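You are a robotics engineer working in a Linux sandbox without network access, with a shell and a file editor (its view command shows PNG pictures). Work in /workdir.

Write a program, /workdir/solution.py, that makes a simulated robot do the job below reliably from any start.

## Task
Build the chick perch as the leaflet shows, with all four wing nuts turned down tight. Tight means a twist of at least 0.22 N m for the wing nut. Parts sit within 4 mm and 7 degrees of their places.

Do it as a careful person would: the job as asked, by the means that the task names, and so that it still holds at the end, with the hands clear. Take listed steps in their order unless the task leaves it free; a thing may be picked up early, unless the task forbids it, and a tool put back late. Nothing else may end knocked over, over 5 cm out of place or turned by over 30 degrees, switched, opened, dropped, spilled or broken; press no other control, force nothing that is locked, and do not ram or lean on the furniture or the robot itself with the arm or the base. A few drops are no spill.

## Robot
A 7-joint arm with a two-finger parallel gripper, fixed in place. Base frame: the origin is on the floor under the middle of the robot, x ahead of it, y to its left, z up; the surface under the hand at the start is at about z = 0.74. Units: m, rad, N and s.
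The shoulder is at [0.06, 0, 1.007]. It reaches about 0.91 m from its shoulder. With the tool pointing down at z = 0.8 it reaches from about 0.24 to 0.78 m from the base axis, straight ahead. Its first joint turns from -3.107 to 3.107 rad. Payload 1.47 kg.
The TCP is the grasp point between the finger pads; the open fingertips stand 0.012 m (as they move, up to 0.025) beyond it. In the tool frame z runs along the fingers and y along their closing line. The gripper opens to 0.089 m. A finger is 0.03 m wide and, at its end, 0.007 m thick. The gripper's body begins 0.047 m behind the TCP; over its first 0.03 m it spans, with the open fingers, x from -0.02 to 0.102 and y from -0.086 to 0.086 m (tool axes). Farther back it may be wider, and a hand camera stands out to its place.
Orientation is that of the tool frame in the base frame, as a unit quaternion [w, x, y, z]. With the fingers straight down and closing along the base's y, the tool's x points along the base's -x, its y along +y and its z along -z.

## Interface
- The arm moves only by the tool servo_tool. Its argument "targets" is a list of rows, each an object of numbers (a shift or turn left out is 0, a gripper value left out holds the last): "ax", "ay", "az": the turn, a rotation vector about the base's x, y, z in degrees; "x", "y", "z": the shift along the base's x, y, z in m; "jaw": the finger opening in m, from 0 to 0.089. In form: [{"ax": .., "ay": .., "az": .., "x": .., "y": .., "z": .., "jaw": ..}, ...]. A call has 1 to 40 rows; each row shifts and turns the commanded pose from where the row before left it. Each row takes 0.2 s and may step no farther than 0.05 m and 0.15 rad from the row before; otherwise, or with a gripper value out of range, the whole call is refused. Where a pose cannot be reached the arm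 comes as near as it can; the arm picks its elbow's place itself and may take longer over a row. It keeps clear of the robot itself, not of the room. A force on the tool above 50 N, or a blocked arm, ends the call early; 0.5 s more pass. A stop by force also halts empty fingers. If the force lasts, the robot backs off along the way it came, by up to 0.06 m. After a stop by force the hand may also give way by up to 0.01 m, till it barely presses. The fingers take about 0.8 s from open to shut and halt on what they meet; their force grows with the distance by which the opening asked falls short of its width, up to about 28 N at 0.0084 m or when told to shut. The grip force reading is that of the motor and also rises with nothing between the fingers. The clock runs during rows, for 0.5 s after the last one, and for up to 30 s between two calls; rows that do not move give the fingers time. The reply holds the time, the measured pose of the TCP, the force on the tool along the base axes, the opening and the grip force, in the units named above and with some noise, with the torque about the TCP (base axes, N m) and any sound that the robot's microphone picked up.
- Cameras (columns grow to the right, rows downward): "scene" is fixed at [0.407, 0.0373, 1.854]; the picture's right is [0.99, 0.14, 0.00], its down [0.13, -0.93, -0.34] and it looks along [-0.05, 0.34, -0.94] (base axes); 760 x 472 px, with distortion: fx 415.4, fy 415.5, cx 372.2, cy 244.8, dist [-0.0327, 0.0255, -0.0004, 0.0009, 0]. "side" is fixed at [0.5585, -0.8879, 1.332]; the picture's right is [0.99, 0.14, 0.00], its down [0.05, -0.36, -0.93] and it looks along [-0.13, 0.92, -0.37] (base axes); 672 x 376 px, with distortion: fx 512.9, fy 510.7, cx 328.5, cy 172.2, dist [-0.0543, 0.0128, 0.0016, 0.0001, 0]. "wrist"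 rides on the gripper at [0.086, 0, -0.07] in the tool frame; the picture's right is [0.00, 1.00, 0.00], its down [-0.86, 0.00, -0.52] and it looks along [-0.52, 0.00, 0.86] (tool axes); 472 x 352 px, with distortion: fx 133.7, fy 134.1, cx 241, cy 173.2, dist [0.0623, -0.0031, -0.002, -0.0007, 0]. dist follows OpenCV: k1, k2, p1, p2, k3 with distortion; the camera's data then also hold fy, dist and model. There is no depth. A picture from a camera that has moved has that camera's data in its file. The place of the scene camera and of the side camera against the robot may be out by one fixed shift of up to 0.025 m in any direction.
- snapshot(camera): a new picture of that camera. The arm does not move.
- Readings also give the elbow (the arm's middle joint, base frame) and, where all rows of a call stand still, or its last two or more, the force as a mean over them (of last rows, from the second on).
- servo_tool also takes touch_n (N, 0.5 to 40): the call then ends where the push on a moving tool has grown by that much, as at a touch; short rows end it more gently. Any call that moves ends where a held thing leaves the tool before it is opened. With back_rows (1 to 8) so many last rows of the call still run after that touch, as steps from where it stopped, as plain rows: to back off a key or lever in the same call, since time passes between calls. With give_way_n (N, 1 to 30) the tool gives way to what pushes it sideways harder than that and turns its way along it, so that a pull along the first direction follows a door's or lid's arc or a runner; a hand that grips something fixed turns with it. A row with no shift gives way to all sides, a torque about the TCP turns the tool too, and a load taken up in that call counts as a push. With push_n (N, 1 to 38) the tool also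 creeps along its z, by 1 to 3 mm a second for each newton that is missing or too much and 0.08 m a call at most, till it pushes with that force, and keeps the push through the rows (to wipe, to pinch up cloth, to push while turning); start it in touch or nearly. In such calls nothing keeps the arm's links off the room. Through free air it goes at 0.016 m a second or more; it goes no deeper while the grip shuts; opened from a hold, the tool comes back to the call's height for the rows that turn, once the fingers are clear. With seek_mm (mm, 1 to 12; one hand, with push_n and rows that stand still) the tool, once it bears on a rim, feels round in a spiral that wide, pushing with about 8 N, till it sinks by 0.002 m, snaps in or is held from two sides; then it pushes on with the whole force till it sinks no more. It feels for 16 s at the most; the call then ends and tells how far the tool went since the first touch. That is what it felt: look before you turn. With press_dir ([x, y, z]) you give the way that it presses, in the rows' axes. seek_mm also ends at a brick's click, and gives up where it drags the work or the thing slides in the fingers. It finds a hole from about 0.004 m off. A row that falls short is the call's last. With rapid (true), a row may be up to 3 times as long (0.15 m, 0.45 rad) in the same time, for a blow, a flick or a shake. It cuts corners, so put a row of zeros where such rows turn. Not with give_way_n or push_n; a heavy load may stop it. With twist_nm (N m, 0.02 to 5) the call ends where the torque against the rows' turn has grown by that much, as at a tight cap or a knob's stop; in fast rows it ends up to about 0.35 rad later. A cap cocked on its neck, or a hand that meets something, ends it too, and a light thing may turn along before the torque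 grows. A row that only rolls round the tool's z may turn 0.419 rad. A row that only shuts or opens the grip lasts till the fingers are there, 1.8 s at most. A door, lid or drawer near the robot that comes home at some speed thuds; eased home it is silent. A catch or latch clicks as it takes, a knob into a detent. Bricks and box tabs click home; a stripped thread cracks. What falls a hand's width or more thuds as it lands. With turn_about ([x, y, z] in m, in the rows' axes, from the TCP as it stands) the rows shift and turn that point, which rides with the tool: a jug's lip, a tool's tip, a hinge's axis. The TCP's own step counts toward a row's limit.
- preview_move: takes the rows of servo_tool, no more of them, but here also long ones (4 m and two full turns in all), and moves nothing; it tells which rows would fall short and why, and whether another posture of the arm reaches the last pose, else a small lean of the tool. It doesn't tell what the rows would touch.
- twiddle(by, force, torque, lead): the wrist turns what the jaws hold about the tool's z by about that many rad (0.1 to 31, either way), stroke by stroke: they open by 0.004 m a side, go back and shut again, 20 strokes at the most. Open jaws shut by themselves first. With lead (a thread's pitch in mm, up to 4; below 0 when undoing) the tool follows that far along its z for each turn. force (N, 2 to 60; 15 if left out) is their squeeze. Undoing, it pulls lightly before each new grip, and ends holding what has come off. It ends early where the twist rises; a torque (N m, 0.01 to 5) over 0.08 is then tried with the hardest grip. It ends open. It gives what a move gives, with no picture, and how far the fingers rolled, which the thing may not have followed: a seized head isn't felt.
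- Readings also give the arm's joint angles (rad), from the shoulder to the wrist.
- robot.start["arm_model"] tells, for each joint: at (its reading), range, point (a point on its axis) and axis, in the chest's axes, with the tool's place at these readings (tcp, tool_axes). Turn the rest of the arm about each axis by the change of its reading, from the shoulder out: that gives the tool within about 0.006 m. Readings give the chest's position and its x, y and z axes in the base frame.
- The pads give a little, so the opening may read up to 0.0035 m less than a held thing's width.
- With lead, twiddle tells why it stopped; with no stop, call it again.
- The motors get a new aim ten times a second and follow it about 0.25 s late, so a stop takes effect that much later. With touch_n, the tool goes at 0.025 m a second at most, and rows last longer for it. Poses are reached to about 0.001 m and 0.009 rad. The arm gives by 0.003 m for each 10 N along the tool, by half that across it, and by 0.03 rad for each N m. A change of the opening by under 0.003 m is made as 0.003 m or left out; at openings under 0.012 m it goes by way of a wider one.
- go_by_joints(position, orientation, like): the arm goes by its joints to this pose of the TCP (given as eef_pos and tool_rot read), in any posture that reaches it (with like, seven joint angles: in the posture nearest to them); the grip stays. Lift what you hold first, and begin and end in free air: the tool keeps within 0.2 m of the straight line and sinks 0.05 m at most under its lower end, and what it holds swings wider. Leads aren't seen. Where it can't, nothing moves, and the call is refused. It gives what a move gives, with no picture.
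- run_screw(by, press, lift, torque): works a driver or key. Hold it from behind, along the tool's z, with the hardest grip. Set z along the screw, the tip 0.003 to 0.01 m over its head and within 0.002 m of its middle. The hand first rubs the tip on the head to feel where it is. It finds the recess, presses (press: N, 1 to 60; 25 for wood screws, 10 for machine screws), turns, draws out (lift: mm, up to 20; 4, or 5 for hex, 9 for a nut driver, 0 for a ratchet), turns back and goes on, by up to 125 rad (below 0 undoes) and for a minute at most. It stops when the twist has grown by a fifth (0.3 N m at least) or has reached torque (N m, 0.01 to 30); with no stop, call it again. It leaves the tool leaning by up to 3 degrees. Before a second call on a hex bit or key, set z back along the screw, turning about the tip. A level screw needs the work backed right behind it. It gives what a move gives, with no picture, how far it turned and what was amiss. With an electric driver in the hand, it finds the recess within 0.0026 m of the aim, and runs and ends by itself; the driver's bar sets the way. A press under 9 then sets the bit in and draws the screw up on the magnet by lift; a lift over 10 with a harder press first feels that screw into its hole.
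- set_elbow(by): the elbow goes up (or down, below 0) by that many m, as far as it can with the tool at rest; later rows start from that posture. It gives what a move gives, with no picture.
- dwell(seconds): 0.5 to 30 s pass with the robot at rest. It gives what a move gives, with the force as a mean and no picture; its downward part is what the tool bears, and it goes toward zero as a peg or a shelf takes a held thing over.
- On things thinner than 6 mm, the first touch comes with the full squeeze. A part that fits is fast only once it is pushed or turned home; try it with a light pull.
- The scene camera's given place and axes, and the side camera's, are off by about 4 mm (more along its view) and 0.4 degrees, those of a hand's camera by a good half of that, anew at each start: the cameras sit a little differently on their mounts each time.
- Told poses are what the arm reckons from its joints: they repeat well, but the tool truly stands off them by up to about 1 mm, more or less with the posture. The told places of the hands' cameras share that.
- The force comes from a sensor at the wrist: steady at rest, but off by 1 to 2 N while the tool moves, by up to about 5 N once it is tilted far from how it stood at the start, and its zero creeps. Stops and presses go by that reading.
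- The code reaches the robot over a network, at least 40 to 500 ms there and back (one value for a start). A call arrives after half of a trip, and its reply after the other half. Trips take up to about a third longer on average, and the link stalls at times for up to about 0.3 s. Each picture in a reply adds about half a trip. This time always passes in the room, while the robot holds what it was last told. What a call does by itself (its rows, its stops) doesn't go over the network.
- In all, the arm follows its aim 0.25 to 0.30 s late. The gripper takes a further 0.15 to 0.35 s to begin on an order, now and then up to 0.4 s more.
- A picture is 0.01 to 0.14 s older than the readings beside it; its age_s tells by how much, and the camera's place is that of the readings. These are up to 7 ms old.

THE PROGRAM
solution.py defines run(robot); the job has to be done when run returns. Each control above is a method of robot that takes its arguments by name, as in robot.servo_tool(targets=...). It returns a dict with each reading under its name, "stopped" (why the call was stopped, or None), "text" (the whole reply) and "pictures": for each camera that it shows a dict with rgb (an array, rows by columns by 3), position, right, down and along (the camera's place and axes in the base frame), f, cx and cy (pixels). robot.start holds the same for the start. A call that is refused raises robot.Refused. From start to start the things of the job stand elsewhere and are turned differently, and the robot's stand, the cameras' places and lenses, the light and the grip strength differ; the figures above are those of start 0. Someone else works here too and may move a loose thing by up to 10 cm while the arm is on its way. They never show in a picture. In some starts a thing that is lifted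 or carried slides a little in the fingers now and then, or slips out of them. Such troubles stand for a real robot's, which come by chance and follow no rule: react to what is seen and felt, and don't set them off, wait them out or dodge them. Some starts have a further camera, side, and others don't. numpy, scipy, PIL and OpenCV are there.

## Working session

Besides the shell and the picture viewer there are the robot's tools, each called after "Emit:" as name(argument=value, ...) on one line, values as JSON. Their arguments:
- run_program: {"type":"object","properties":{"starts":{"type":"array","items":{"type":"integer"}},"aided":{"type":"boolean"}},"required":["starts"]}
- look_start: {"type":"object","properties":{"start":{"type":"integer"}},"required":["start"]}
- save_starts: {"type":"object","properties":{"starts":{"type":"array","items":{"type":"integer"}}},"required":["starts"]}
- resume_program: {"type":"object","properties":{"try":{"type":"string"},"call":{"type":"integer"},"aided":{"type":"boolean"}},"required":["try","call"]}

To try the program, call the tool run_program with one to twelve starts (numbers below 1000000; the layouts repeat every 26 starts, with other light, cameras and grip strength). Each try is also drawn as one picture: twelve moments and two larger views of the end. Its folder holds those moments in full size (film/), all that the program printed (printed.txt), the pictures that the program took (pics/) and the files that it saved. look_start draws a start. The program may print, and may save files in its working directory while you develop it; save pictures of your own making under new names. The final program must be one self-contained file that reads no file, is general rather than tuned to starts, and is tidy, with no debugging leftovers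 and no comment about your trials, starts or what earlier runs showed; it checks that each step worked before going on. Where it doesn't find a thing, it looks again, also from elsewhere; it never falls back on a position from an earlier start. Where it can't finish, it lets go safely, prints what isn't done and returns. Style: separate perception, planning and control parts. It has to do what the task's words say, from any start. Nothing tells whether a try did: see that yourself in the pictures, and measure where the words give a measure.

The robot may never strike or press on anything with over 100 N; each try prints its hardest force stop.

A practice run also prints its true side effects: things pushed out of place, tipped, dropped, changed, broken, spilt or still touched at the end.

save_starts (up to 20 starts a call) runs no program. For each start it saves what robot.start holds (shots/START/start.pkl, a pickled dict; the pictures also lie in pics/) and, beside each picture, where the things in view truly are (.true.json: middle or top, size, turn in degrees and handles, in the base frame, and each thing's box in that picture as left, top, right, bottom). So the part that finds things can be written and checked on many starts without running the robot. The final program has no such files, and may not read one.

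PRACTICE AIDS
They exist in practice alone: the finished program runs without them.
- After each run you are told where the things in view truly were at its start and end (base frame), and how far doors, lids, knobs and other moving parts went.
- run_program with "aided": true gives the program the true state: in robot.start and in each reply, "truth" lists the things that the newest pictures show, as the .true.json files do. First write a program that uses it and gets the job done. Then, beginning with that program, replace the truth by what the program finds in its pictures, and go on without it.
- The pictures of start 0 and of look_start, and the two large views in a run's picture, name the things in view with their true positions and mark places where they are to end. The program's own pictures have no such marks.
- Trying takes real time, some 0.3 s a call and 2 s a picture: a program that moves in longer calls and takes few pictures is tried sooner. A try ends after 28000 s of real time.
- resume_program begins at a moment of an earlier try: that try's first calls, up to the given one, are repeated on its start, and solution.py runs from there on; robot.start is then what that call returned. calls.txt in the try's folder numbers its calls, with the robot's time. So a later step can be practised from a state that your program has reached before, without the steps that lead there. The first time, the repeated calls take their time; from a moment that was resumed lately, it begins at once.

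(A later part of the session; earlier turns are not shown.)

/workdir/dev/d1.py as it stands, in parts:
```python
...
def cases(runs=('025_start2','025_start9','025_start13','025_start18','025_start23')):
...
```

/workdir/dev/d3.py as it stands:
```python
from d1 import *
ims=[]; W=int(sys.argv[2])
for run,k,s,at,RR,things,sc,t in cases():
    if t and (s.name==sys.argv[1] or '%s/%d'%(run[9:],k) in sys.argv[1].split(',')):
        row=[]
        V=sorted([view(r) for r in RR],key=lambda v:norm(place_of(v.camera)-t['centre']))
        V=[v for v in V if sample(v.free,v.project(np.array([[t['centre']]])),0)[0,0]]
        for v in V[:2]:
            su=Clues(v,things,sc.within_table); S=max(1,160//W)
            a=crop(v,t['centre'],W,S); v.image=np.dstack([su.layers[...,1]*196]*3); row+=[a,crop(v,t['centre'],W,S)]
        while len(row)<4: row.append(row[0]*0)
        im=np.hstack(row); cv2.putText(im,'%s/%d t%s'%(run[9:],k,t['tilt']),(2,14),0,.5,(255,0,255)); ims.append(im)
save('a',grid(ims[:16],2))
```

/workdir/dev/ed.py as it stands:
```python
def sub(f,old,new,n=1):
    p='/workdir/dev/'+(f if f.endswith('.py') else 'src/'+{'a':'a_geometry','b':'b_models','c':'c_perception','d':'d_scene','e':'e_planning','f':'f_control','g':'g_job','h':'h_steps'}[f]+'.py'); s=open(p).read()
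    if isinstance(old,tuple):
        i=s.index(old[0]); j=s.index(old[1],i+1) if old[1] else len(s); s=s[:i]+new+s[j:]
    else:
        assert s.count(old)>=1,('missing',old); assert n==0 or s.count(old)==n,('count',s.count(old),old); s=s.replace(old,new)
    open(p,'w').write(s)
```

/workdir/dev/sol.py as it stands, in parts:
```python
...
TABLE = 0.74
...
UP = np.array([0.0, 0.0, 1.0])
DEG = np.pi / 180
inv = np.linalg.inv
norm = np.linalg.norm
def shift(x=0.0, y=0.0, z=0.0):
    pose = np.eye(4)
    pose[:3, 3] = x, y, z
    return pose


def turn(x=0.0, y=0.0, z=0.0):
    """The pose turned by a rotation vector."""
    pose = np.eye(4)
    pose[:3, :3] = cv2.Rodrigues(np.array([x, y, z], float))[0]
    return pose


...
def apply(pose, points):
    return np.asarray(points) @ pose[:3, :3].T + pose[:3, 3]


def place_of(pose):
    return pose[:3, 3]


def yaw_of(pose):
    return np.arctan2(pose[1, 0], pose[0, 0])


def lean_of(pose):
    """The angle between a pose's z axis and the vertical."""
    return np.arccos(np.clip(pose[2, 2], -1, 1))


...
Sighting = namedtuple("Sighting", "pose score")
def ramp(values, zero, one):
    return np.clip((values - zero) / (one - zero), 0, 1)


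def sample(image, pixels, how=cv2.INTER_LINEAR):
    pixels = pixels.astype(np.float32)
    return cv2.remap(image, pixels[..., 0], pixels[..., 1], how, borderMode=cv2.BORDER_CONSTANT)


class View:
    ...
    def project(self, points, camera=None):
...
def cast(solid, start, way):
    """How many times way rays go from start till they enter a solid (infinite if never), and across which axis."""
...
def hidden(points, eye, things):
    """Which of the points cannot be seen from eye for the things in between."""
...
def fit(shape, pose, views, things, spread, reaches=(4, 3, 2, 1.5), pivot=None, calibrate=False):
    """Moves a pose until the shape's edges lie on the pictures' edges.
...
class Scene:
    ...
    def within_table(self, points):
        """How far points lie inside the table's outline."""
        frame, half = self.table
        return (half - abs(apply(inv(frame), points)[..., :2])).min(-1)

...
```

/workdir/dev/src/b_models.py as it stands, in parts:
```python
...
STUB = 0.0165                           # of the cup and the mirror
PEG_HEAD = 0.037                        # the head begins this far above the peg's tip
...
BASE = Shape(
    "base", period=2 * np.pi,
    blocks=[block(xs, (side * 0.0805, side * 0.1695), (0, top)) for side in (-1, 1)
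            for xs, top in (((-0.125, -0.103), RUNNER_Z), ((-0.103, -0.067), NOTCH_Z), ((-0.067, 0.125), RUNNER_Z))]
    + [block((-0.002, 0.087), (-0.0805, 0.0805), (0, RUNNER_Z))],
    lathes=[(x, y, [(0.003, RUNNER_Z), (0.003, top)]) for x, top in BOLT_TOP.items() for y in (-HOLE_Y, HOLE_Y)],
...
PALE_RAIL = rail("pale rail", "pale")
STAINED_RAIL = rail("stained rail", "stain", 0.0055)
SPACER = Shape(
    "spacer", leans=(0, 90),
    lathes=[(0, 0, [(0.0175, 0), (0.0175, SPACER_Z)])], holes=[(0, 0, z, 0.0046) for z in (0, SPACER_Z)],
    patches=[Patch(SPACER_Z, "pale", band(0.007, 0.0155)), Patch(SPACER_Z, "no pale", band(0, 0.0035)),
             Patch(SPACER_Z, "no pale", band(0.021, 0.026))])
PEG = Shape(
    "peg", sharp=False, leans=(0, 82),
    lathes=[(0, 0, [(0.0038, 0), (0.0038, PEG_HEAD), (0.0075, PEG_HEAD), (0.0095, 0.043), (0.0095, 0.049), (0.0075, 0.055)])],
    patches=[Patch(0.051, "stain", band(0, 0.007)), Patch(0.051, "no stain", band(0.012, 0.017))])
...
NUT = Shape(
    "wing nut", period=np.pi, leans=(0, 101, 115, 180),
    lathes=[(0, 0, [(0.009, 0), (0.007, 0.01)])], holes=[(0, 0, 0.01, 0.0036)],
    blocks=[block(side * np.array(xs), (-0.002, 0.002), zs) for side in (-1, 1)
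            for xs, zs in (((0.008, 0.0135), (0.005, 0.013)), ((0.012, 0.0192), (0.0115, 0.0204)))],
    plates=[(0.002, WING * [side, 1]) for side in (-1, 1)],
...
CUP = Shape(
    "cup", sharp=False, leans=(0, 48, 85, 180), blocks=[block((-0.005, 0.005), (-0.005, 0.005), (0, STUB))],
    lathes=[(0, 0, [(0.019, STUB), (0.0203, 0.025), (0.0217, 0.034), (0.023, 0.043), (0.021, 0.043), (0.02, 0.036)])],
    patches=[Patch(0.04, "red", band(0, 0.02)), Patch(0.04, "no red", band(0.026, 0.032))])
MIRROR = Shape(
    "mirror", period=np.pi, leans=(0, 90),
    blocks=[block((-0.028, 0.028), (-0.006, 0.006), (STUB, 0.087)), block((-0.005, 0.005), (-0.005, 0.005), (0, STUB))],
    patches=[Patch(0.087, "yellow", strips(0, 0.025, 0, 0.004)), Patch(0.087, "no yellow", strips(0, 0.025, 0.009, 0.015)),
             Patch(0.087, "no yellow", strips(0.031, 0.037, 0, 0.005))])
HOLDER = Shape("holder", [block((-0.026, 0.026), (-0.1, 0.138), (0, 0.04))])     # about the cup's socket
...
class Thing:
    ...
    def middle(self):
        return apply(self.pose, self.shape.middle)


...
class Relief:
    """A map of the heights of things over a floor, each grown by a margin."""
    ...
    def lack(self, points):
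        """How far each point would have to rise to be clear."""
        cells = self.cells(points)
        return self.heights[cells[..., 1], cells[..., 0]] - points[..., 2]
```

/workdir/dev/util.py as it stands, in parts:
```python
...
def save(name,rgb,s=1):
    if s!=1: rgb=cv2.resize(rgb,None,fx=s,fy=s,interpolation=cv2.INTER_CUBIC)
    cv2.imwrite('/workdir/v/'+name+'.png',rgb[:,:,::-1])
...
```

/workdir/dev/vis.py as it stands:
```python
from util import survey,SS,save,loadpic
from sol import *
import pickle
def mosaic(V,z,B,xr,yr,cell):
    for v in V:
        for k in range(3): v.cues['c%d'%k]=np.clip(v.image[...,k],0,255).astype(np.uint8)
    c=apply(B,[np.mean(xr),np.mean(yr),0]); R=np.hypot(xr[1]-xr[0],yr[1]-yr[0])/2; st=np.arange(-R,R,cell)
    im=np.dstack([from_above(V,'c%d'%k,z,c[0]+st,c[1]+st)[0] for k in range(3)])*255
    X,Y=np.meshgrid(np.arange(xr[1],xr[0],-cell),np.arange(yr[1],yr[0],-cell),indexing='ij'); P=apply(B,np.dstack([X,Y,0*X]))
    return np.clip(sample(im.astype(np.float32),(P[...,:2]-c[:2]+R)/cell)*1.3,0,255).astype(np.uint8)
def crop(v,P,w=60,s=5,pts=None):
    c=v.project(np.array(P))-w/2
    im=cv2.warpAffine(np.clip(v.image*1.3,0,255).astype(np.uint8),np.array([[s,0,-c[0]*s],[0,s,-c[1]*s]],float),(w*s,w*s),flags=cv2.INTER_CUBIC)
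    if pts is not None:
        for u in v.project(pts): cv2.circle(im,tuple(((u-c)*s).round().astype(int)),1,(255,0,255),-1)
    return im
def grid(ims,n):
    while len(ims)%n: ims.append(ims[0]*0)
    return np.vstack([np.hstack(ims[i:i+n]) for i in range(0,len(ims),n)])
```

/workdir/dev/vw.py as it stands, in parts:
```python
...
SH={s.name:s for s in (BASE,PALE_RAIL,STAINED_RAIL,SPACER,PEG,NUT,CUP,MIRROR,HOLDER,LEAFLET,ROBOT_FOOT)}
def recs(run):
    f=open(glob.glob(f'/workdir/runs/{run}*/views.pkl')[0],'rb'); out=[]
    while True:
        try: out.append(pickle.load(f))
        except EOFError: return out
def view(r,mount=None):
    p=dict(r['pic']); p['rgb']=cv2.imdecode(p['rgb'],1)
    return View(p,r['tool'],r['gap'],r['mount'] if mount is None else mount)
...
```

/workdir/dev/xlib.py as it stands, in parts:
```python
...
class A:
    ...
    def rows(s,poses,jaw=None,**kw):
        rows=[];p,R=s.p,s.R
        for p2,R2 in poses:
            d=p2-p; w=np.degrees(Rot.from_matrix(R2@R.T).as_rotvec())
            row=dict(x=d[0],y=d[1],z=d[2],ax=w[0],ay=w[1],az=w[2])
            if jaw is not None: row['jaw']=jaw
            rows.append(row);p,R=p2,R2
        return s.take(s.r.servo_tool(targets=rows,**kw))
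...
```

```bash
cd /workdir/dev; cat > hs.py <<'EOF'


PLAIN = (BASE, HOLDER, PALE_RAIL, STAINED_RAIL)         # things with large faces of one colour
UNSURE = 0.35                                           # how odd a spot counts that cannot be judged
# The cue that a shape shows above some height, and the share of it that stands out; a nut mirrors what it stands on.
MARKS = {PEG: ("stain", PEG_HEAD, 1), NUT: ("shine", 0, 0.6), CUP: ("red", STUB, 1), STAINED_RAIL: ("stain", 0, 1),
         MIRROR: ("yellow", STUB, 1), SPACER: ("pale", 0, 1), PALE_RAIL: ("pale", 0, 1)}


class Clues:
    """What a view shows that the known things do not account for."""

    def __init__(self, view, things, within_table):
        self.view = view
        depth, faces = self.foresee(things, within_table)
        odd = 1 - view.cues["cloth"] / 255
        for face in np.unique(faces[faces > 1]):
            colours = view.colour[faces == face]
            change = norm((colours - np.median(colours, 0)) * [1, 0.7, 0.45], axis=1)
            odd[faces == face] = np.maximum(ramp(change, 0.08, 0.25), UNSURE)
        known = (ndimage.minimum_filter(faces, 3) == ndimage.maximum_filter(faces, 3)) & (faces > 0)
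        across, down = (cv2.Sobel(np.log(view.image + 25), cv2.CV_32F, *order, scale=1 / 8) for order in ((1, 0), (0, 1)))
        slopes = np.dstack([(across ** 2 - down ** 2).sum(2), 2 * (across * down).sum(2)])      # at twice their angle
        size = norm(slopes, axis=2, keepdims=True) + 1e-9
        slopes = cv2.GaussianBlur(slopes / size * ramp(np.sqrt(size), 0.02, 0.16), (0, 0), 0.7)
        self.layers = np.dstack([depth, np.where(known, odd, UNSURE), slopes]).astype(np.float32)

    def foresee(self, things, within_table):
        """For each pixel how far off the known things are, and the number of the plain face it shows (cloth: 1)."""
        eye, rays = place_of(self.view.camera), self.view.rays()
        depth = (TABLE - eye[2]) / np.minimum(rays[:, 2], -0.01)
        faces = np.where(within_table(eye + depth[:, None] * rays) > 0, 1, 0)
        for index, thing in enumerate(things):
            into, size = inv(thing.pose), np.hypot(thing.shape.radius, thing.shape.height / 2)
            near = np.flatnonzero(norm(np.cross(rays, thing.middle - eye), axis=1) < size)
            for solid in thing.shape.solids:
                entry, axis = cast(solid, apply(into, eye), rays[near] @ into[:3, :3].T)
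                first = entry < depth[near]
                depth[near[first]] = entry[first]
                faces[near[first]] = (2 + 3 * index + axis[first]) * (thing.shape in PLAIN)
        return (layer.reshape(self.view.free.shape) * self.view.free for layer in (depth, faces))

    def at(self, points):
        """For rows of points: their pixels, whether they are in sight, how odd they look and the slopes there."""
        pixels = self.view.project(points)
        layers = sample(self.layers, pixels)
        seen = norm(points - place_of(self.view.camera), axis=-1) < np.minimum(layers[..., 0] + 0.004, 0.38)
        return pixels, seen, layers[..., 1], layers[..., 2:]


def evenly(rows, count):
    return rows[np.linspace(0, len(rows) - 1, count).astype(int)]


@lru_cache(maxsize=None)
def aspects(shape, count=400):
    """Directions all round a shape, and for each the points and tangents of the edges that show from there."""
    heights, angles = np.linspace(-1, 1, count + 2)[1:-1], np.pi * (3 - 5 ** 0.5) * np.arange(count)
    directions = np.c_[np.sqrt(1 - heights ** 2)[:, None] * np.c_[np.cos(angles), np.sin(angles)], heights]
    table = []
    for eye in shape.middle + directions * (0.14 + shape.radius):
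        edges = shape.outline(eye)
        edges = edges[~hidden(edges[:, :3] + 0.001 * edges[:, 6:], eye, [(shape, np.eye(4))])]
        table.append(evenly(edges, 56)[:, :6] - np.r_[shape.middle, 0, 0, 0])
    return directions, np.array(table, np.float32)


def likeness(shape, turns, middles, clues, edges=True):
    """How well the clues bear out each of many poses, given as rotation matrices and the places of the middle."""
    cue, lowest, cover = MARKS[shape]
    core, back = evenly(shape.core, 29), turns.transpose(0, 2, 1)
    marked = core[:, 2] > lowest
    directions, table = aspects(shape)
    sums, counts = np.zeros((2, 3, len(turns)))
    for clue in clues:
        pixels, seen, odd, _ = clue.at((core - shape.middle) @ back + middles[:, None])
        tests = [(seen, odd), (seen[:, marked], sample(clue.view.cues[cue], pixels[:, marked]) / 255)]
        if edges:
            towards = ((place_of(clue.view.camera) - middles)[:, None] @ turns)[:, 0]
            outline = table[np.argmax(towards @ directions.T, 1)]
            points = outline[..., :3] @ back + middles[:, None]
            pixels, seen, _, slopes = clue.at(points)
            x, y = np.moveaxis(clue.view.project(points + 0.001 * outline[..., 3:] @ back) - pixels, -1, 0)
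            tests.append((seen, (slopes[..., 0] * (y * y - x * x) - slopes[..., 1] * 2 * x * y) / (x * x + y * y + 1e-9)))
        for index, (seen, values) in enumerate(tests):
            sums[index] += (seen * values).mean(1)
            counts[index] += seen.mean(1)
    odd, colour, edge = sums / (counts + 0.5)
    return ramp(odd, 0, cover) ** 2 * ramp(colour, -0.05, 0.25) * (edge + 0.1)


def guesses(shape, clues, relief, middle, span, count, random):
    """Random poses where the clues look odd: turns, middles, and whether each may lie askew."""
    steps = np.arange(-span, span, 0.003)
    spots = np.dstack([*np.meshgrid(middle[0] + steps, middle[1] + steps), np.zeros([len(steps)] * 2)])
    spots[..., 2] = relief.lack(spots) + 0.006
    pixels, seen, odd, _ = map(np.array, zip(*(clue.at(spots) for clue in clues)))
    colour = np.array([sample(clue.view.cues[MARKS[shape][0]], at) for clue, at in zip(clues, pixels)]) / 255
    odd, colour = (cv2.GaussianBlur((seen * layer).sum(0) / (seen.sum(0) + 0.5), (0, 0), blur)
                   for layer, blur in ((odd, 0.8), (colour, 3)))
    odds = (odd ** 4 * ramp(colour, 0, 0.1)).ravel() + 1e-12
    middles = spots.reshape(-1, 3)[random.choice(len(odds), count, p=odds / odds.sum())]
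    askew = random.random(count) < 0.4
    leans = np.where(askew & (random.random(count) < 0.5), np.arccos(random.uniform(-1, 1, count)),
                     random.choice(shape.leans, count))
    yaws, spins = random.uniform(0, 2 * np.pi, (2, count))
    spins *= (askew | (shape.period == 0)) & (shape.radius < 0.1)
    return Rotation.from_euler("ZXZ", np.c_[yaws, leans, spins]).as_matrix(), middles, askew


def search(shape, clues, things, middle, span, count=12000):
    """The pose near middle, lying any way, that the clues bear out best: random guesses, bettered step by step."""
    random = np.random.default_rng(len(things))
    relief = Relief([thing for thing in things if thing.loose or thing.shape is not STAINED_RAIL])
    skin = shape.skin[::len(shape.skin) // 120 + 1] - shape.middle
    levers = np.array([norm(np.delete(skin, axis, 1), axis=1).max() for axis in range(3)])

    def rated(turns, middles, askew, edges=True):
        """Lays the poses onto what is under them, and scores them."""
        middles[:, 2] += relief.lack(skin @ turns.transpose(0, 2, 1) * [0.85, 0.85, 1] + middles[:, None]).max(1)
        return likeness(shape, turns, middles, clues, edges) * np.where(askew, 0.88, 1)

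    turns, middles, askew = guesses(shape, clues, relief, middle, span, count, random)
    keep = np.argsort(-rated(turns, middles, askew, edges=False))[:count // 3]
    turns, middles, askew = turns[keep], middles[keep], askew[keep]
    scores = rated(turns, middles, askew)
    for pace, alive in zip(np.geomspace(0.006, 0.0007, 80), np.geomspace(count / 12, 40, 80).astype(int)):
        keep = np.argsort(-scores)[:alive]
        turns, middles, askew, scores = turns[keep], middles[keep], askew[keep], scores[keep]
        noise = random.normal(0, pace, (alive, 7)) * random.random((alive, 7))
        own = Rotation.from_rotvec(noise[:, :3] / levers * np.c_[askew, askew, askew | (shape.period == 0)])
        new_turns = Rotation.from_rotvec(noise[:, 3:4] / levers.max() * UP).as_matrix() @ turns @ own.as_matrix()
        new_middles = middles + np.c_[noise[:, 4:6], np.zeros(alive)] + turns[..., 0] * noise[:, 6:] * levers[1] / 0.04
        new_scores = rated(new_turns, new_middles, askew)
        better = new_scores > scores
        turns[better], middles[better], scores[better] = new_turns[better], new_middles[better], new_scores[better]
    best = np.argmax(scores)
    pose = shift(*middles[best])
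    pose[:3, :3] = turns[best]
    return Sighting(pose @ shift(*-shape.middle), scores[best])
EOF
cat > d2.py <<'EOF'
from d1 import *
import time
want=sys.argv[1].split(',') if len(sys.argv)>1 else None
out={}
for run,k,s,at,RR,things,sc,t in cases():
    if want and s.name not in want: continue
    if not t: continue
    t0=time.time(); V=[view(r) for r in RR]; C=[Clues(v,things,sc.within_table) for v in V]; t1=time.time()
    p,score=search(s,C,things,apply(at,s.middle),0.22)
    e=(apply(p,s.middle)-t['centre'])*1e3; dt=lean_of(p)/DEG-t['tilt']; dt=min(abs(dt),abs(abs(dt)-180)) if s in(SPACER,PALE_RAIL,STAINED_RAIL) else abs(dt)
    out.setdefault(s.name,[]).append('%.2f'%score+('' if norm(e)<4.5 and dt<8 else '[%s/%d d%.0f z%.0f t%s>%.0f e%.0f]'%(run[9:],k,norm((apply(at,s.middle)-t['centre'])[:2])*1e3,t['centre'][2]*1e3-740,t['tilt'],lean_of(p)/DEG,norm(e))))
for k,v in out.items(): print(k,*v)
EOF
timeout 570 python3 d2.py
```

```text
mirror 0.41 0.21[9/6 d30 z46 t90>90 e8] 0.19[13/6 d193 z6 t90>90 e10] 0.24[18/10 d47 z17 t90>90 e12] 0.17[23/10 d12 z50 t89>90 e11]
spacer 0.63 0.32 0.62 0.54 0.57 0.63 0.50 0.57 0.54[9/8 d86 z22 t0>90 e162] 0.24 0.54 0.39 0.44 0.67 0.54[13/5 d70 z18 t90>0 e158] 0.61[13/10 d81 z18 t90>0 e165] 0.55 0.60 0.38 0.59 0.40 0.59 0.53 0.60 0.58 0.43 0.28
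cup 0.42[2/3 d168 z21 t85>48 e22] 0.62 0.56 0.65 0.46
wing nut 0.61[2/5 d61 z10 t0>115 e214] 0.63[2/7 d107 z6 t115>101 e2] 0.50[2/9 d59 z7 t101>101 e176] 0.52 0.62 0.56[9/12 d199 z10 t0>0 e168] 0.57 0.58 0.28 0.58 0.46
peg 0.29[2/8 d175 z8 t82>82 e89] 0.30 0.55 0.37 0.36 0.62 0.62 0.62 0.60
stained rail 0.35[2/11 d42 z45 t173>6 e8] 0.26[9/13 d16 z47 t0>0 e90] 0.09[9/14 d104 z17 t90>90 e45] 0.40 0.55 0.44 0.61
pale rail 0.14[9/15 d21 z47 t0>90 e60] 0.70 0.25[23/12 d18 z47 t0>177 e32]
```

```bash
cd /workdir/dev; python3 d3.py 2/0,9/6,13/6,18/10,23/10,2/3,2/8,23/12 100
```

```text
(no output)
```

View /workdir/v/a.png

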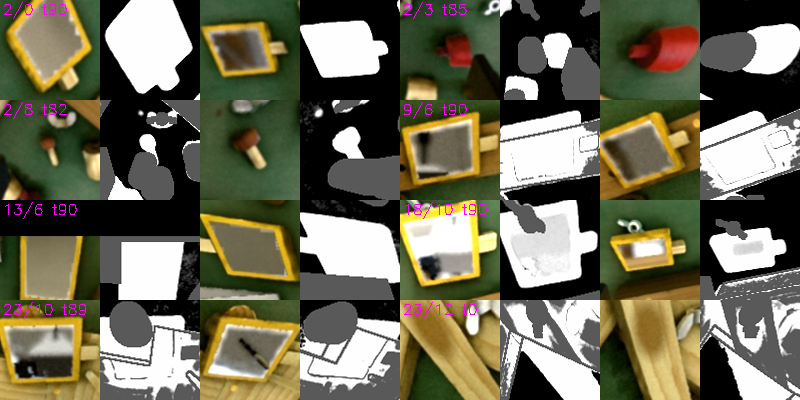

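```bash
cd /workdir/dev; cat > d6.py <<'EOF'
from vw import *
ims=[]
for run in ['024_start132','024_start138']:
    R=recs(run); p=[p for n,p,l in R[45]['things'] if n=='mirror'][0]; c=apply(p,[0,0,.05])
    L=[(apply(inv(p),np.array(r['pic']['position'])),r) for r in R[:36]]
    for sgn in (1,-1):
        ok=[(abs(e[0])+abs(e[1]-sgn*.15),i) for i,(e,r) in enumerate(L) if sample(view(r).free,view(r).project(c[None,None]),0)[0,0]]
        ims.append(crop(view(L[min(ok)[1]][1]),c,70,3))
save('a',grid(ims,4))
EOF
python3 d6.py
python3 - <<'EOF'
from ed import sub
sub('hs.py','MIRROR: ("yellow", STUB, 1)','MIRROR: ("yellow", 0.086, 1)')
sub('hs.py','''    core, back = evenly(shape.core, 29), turns.transpose(0, 2, 1)
    marked = core[:, 2] > lowest
''','''    back = turns.transpose(0, 2, 1)
    core, marks = (evenly(points - shape.middle, count) @ back + middles[:, None]
                   for points, count in ((shape.core, 29), (shape.skin[shape.skin[:, 2] > lowest], 13)))
''')
sub('hs.py','''        pixels, seen, odd, _ = clue.at((core - shape.middle) @ back + middles[:, None])
        tests = [(seen, odd), (seen[:, marked], sample(clue.view.cues[cue], pixels[:, marked]) / 255)]
''','''        pixels, seen, _, _ = clue.at(marks)
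        tests = [clue.at(core)[1:3], (seen, sample(clue.view.cues[cue], pixels) / 255)]
''')
sub('hs.py','ramp(colour, -0.05, 0.25)','ramp(colour, -0.04, 0.2)')
sub('hs.py','''(odd, 0.8), (colour, 3)))
    odds = (odd ** 4 * ramp(colour, 0, 0.1))''','''(odd, 0.8), (colour, 4)))
    odds = (odd ** 4 * ramp(colour, 0, 0.05))''')
EOF
timeout 570 python3 d2.py "mirror,wing nut,peg,cup"
```

```text
mirror 0.52 0.54 0.41 0.47 0.32
cup 0.42[2/3 d168 z21 t85>48 e22] 0.61 0.56 0.65 0.45
wing nut 0.61[2/5 d61 z10 t0>115 e214] 0.62[2/7 d107 z6 t115>101 e2] 0.50[2/9 d59 z7 t101>101 e176] 0.52 0.62 0.57[9/12 d199 z10 t0>0 e168] 0.56 0.59 0.28 0.57 0.45
peg 0.27[2/8 d175 z8 t82>92 e89] 0.30 0.55 0.37 0.37 0.61 0.62 0.62 0.60
```

View /workdir/v/a.png

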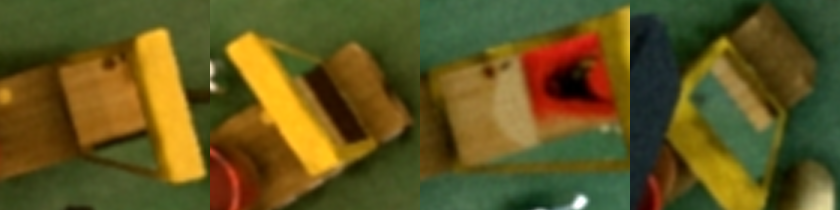

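```bash
cd /workdir/dev; cat > d7.py <<'EOF'
from d1 import *
for run,k,s,at,RR,things,sc,t in cases():
    if s is not CUP or run=='025_start2': continue
    V=[view(r) for r in RR]; C=[Clues(v,things,sc.within_table) for v in V]
    p,score=search(s,C,things,apply(at,s.middle),0.1)
    ref=(t['yaw']*DEG-yaw_of(p)) if t['tilt']<5 else np.arctan2(p[2,1],p[2,0])
    sp=np.arange(-45,45,5); Rm=np.array([(p@turn(z=ref+a*DEG))[:3,:3] for a in sp])
    l=likeness(s,Rm,np.tile(apply(p,s.middle),(len(sp),1)),C)
    f=[fit(s,p@turn(z=ref+a*DEG),V,things,(.001,.001,.001,.02,.02,.1),(2,1.5)) for a in range(-45,45,15)]
    b=max(f,key=lambda x:x.score); d=inv(p@turn(z=ref))@b.pose
    print(run,t['tilt'],'search off %.0f'%((ref/DEG+45)%90-45),'scan',sp[l.argmax()],(l*100).round(0).astype(int),'fit %.0f'%((yaw_of(d)/DEG+45)%90-45),[round(x.score,2) for x in f])
EOF
python3 d7.py | sed 's/np.float64//g'
```

```text
025_start9 0 search off 24 scan 30 [58 58 58 60 59 59 59 57 57 57 56 55 56 57 59 60 60 59] fit -15 [(0.73), (0.73), (0.74), (0.73), (0.73), (0.73)]
025_start13 48 search off 7 scan 10 [54 52 54 53 54 53 54 54 53 53 55 56 55 55 54 54 52 53] fit -14 [(0.64), (0.63), (0.68), (0.64), (0.66), (0.64)]
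025_start18 0 search off -13 scan 15 [62 62 62 62 63 63 63 62 64 63 64 65 65 63 61 61 61 63] fit 45 [(0.76), (0.73), (0.75), (0.75), (0.75), (0.75)]
025_start23 48 search off 5 scan -20 [40 39 41 41 42 43 42 42 42 42 42 41 42 41 38 39 41 40] fit 0 [(0.62), (0.57), (0.65), (0.65), (0.65), (0.63)]
```

```bash
cd /workdir/dev; python3 d3.py 2/11,13/11,18/11,13/12 160; cat ../runs/024*/log.txt ../runs/023*/log.txt | grep "fit base [12] " | awk '{print $5}' | sort -n | head -5 | tr '\n' ' '
cat > d8.py <<'EOF'
from d1 import *
import re
res={}
for run in ['024_start132','024_start134','024_start138','024_start150','024_start143','024_start133','023_start1']:
    R=recs(run); Lg=open(glob.glob(f'/workdir/runs/{run}/log.txt')[0]).read()
    for m in re.finditer(r'> confirm ([a-z ]+?) +t=\d+\n\s+view (\d+)[^\n]*\n\s+fit [a-z ]+ 1 score ([\d.]+)',Lg):
        i=int(m.group(2)); s=SH[m.group(1)]; r=R[i]; v=view(r)
        if i+1>=len(R): continue
        p=min([p for n,p,l in R[i+1]['things'] if n==s.name],key=lambda p:norm(p[:3,3]-r['tool'][:3,3]))
        cue,low,_=MARKS[s]; P=apply(p,s.core[s.core[:,2]>low] if s is not MIRROR else s.skin[s.skin[:,2]>low]); px=v.project(P)[None]; seen=sample(v.free,px,0)[0]>0
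        res.setdefault(s.name,[]).append((round(float(sample(v.cues[cue],px)[0][seen].mean()/255),2),float(m.group(3))))
for k,v in res.items(): print(k,'cue',sorted(x[0] for x in v)[:6],'fit',sorted(x[1] for x in v)[:6])
EOF
python3 d8.py
```

```text
0.62 0.64 0.65 0.65 0.66 pale rail cue [0.85, 0.86, 0.87, 0.87, 0.89, 0.9] fit [0.81, 0.83, 0.86, 0.87, 0.87, 0.88]
peg cue [0.97, 0.98, 0.99, 0.99, 0.99, 0.99] fit [0.43, 0.5, 0.53, 0.61, 0.62, 0.63]
spacer cue [0.02, 0.02, 0.03, 0.04, 0.05, 0.05] fit [0.42, 0.44, 0.45, 0.5, 0.51, 0.55]
stained rail cue [0.61, 0.67, 0.79, 0.8, 0.83, 0.84] fit [0.64, 0.65, 0.72, 0.74, 0.75, 0.76]
cup cue [0.9, 0.96, 0.98, 0.98] fit [0.59, 0.66, 0.69, 0.69]
```

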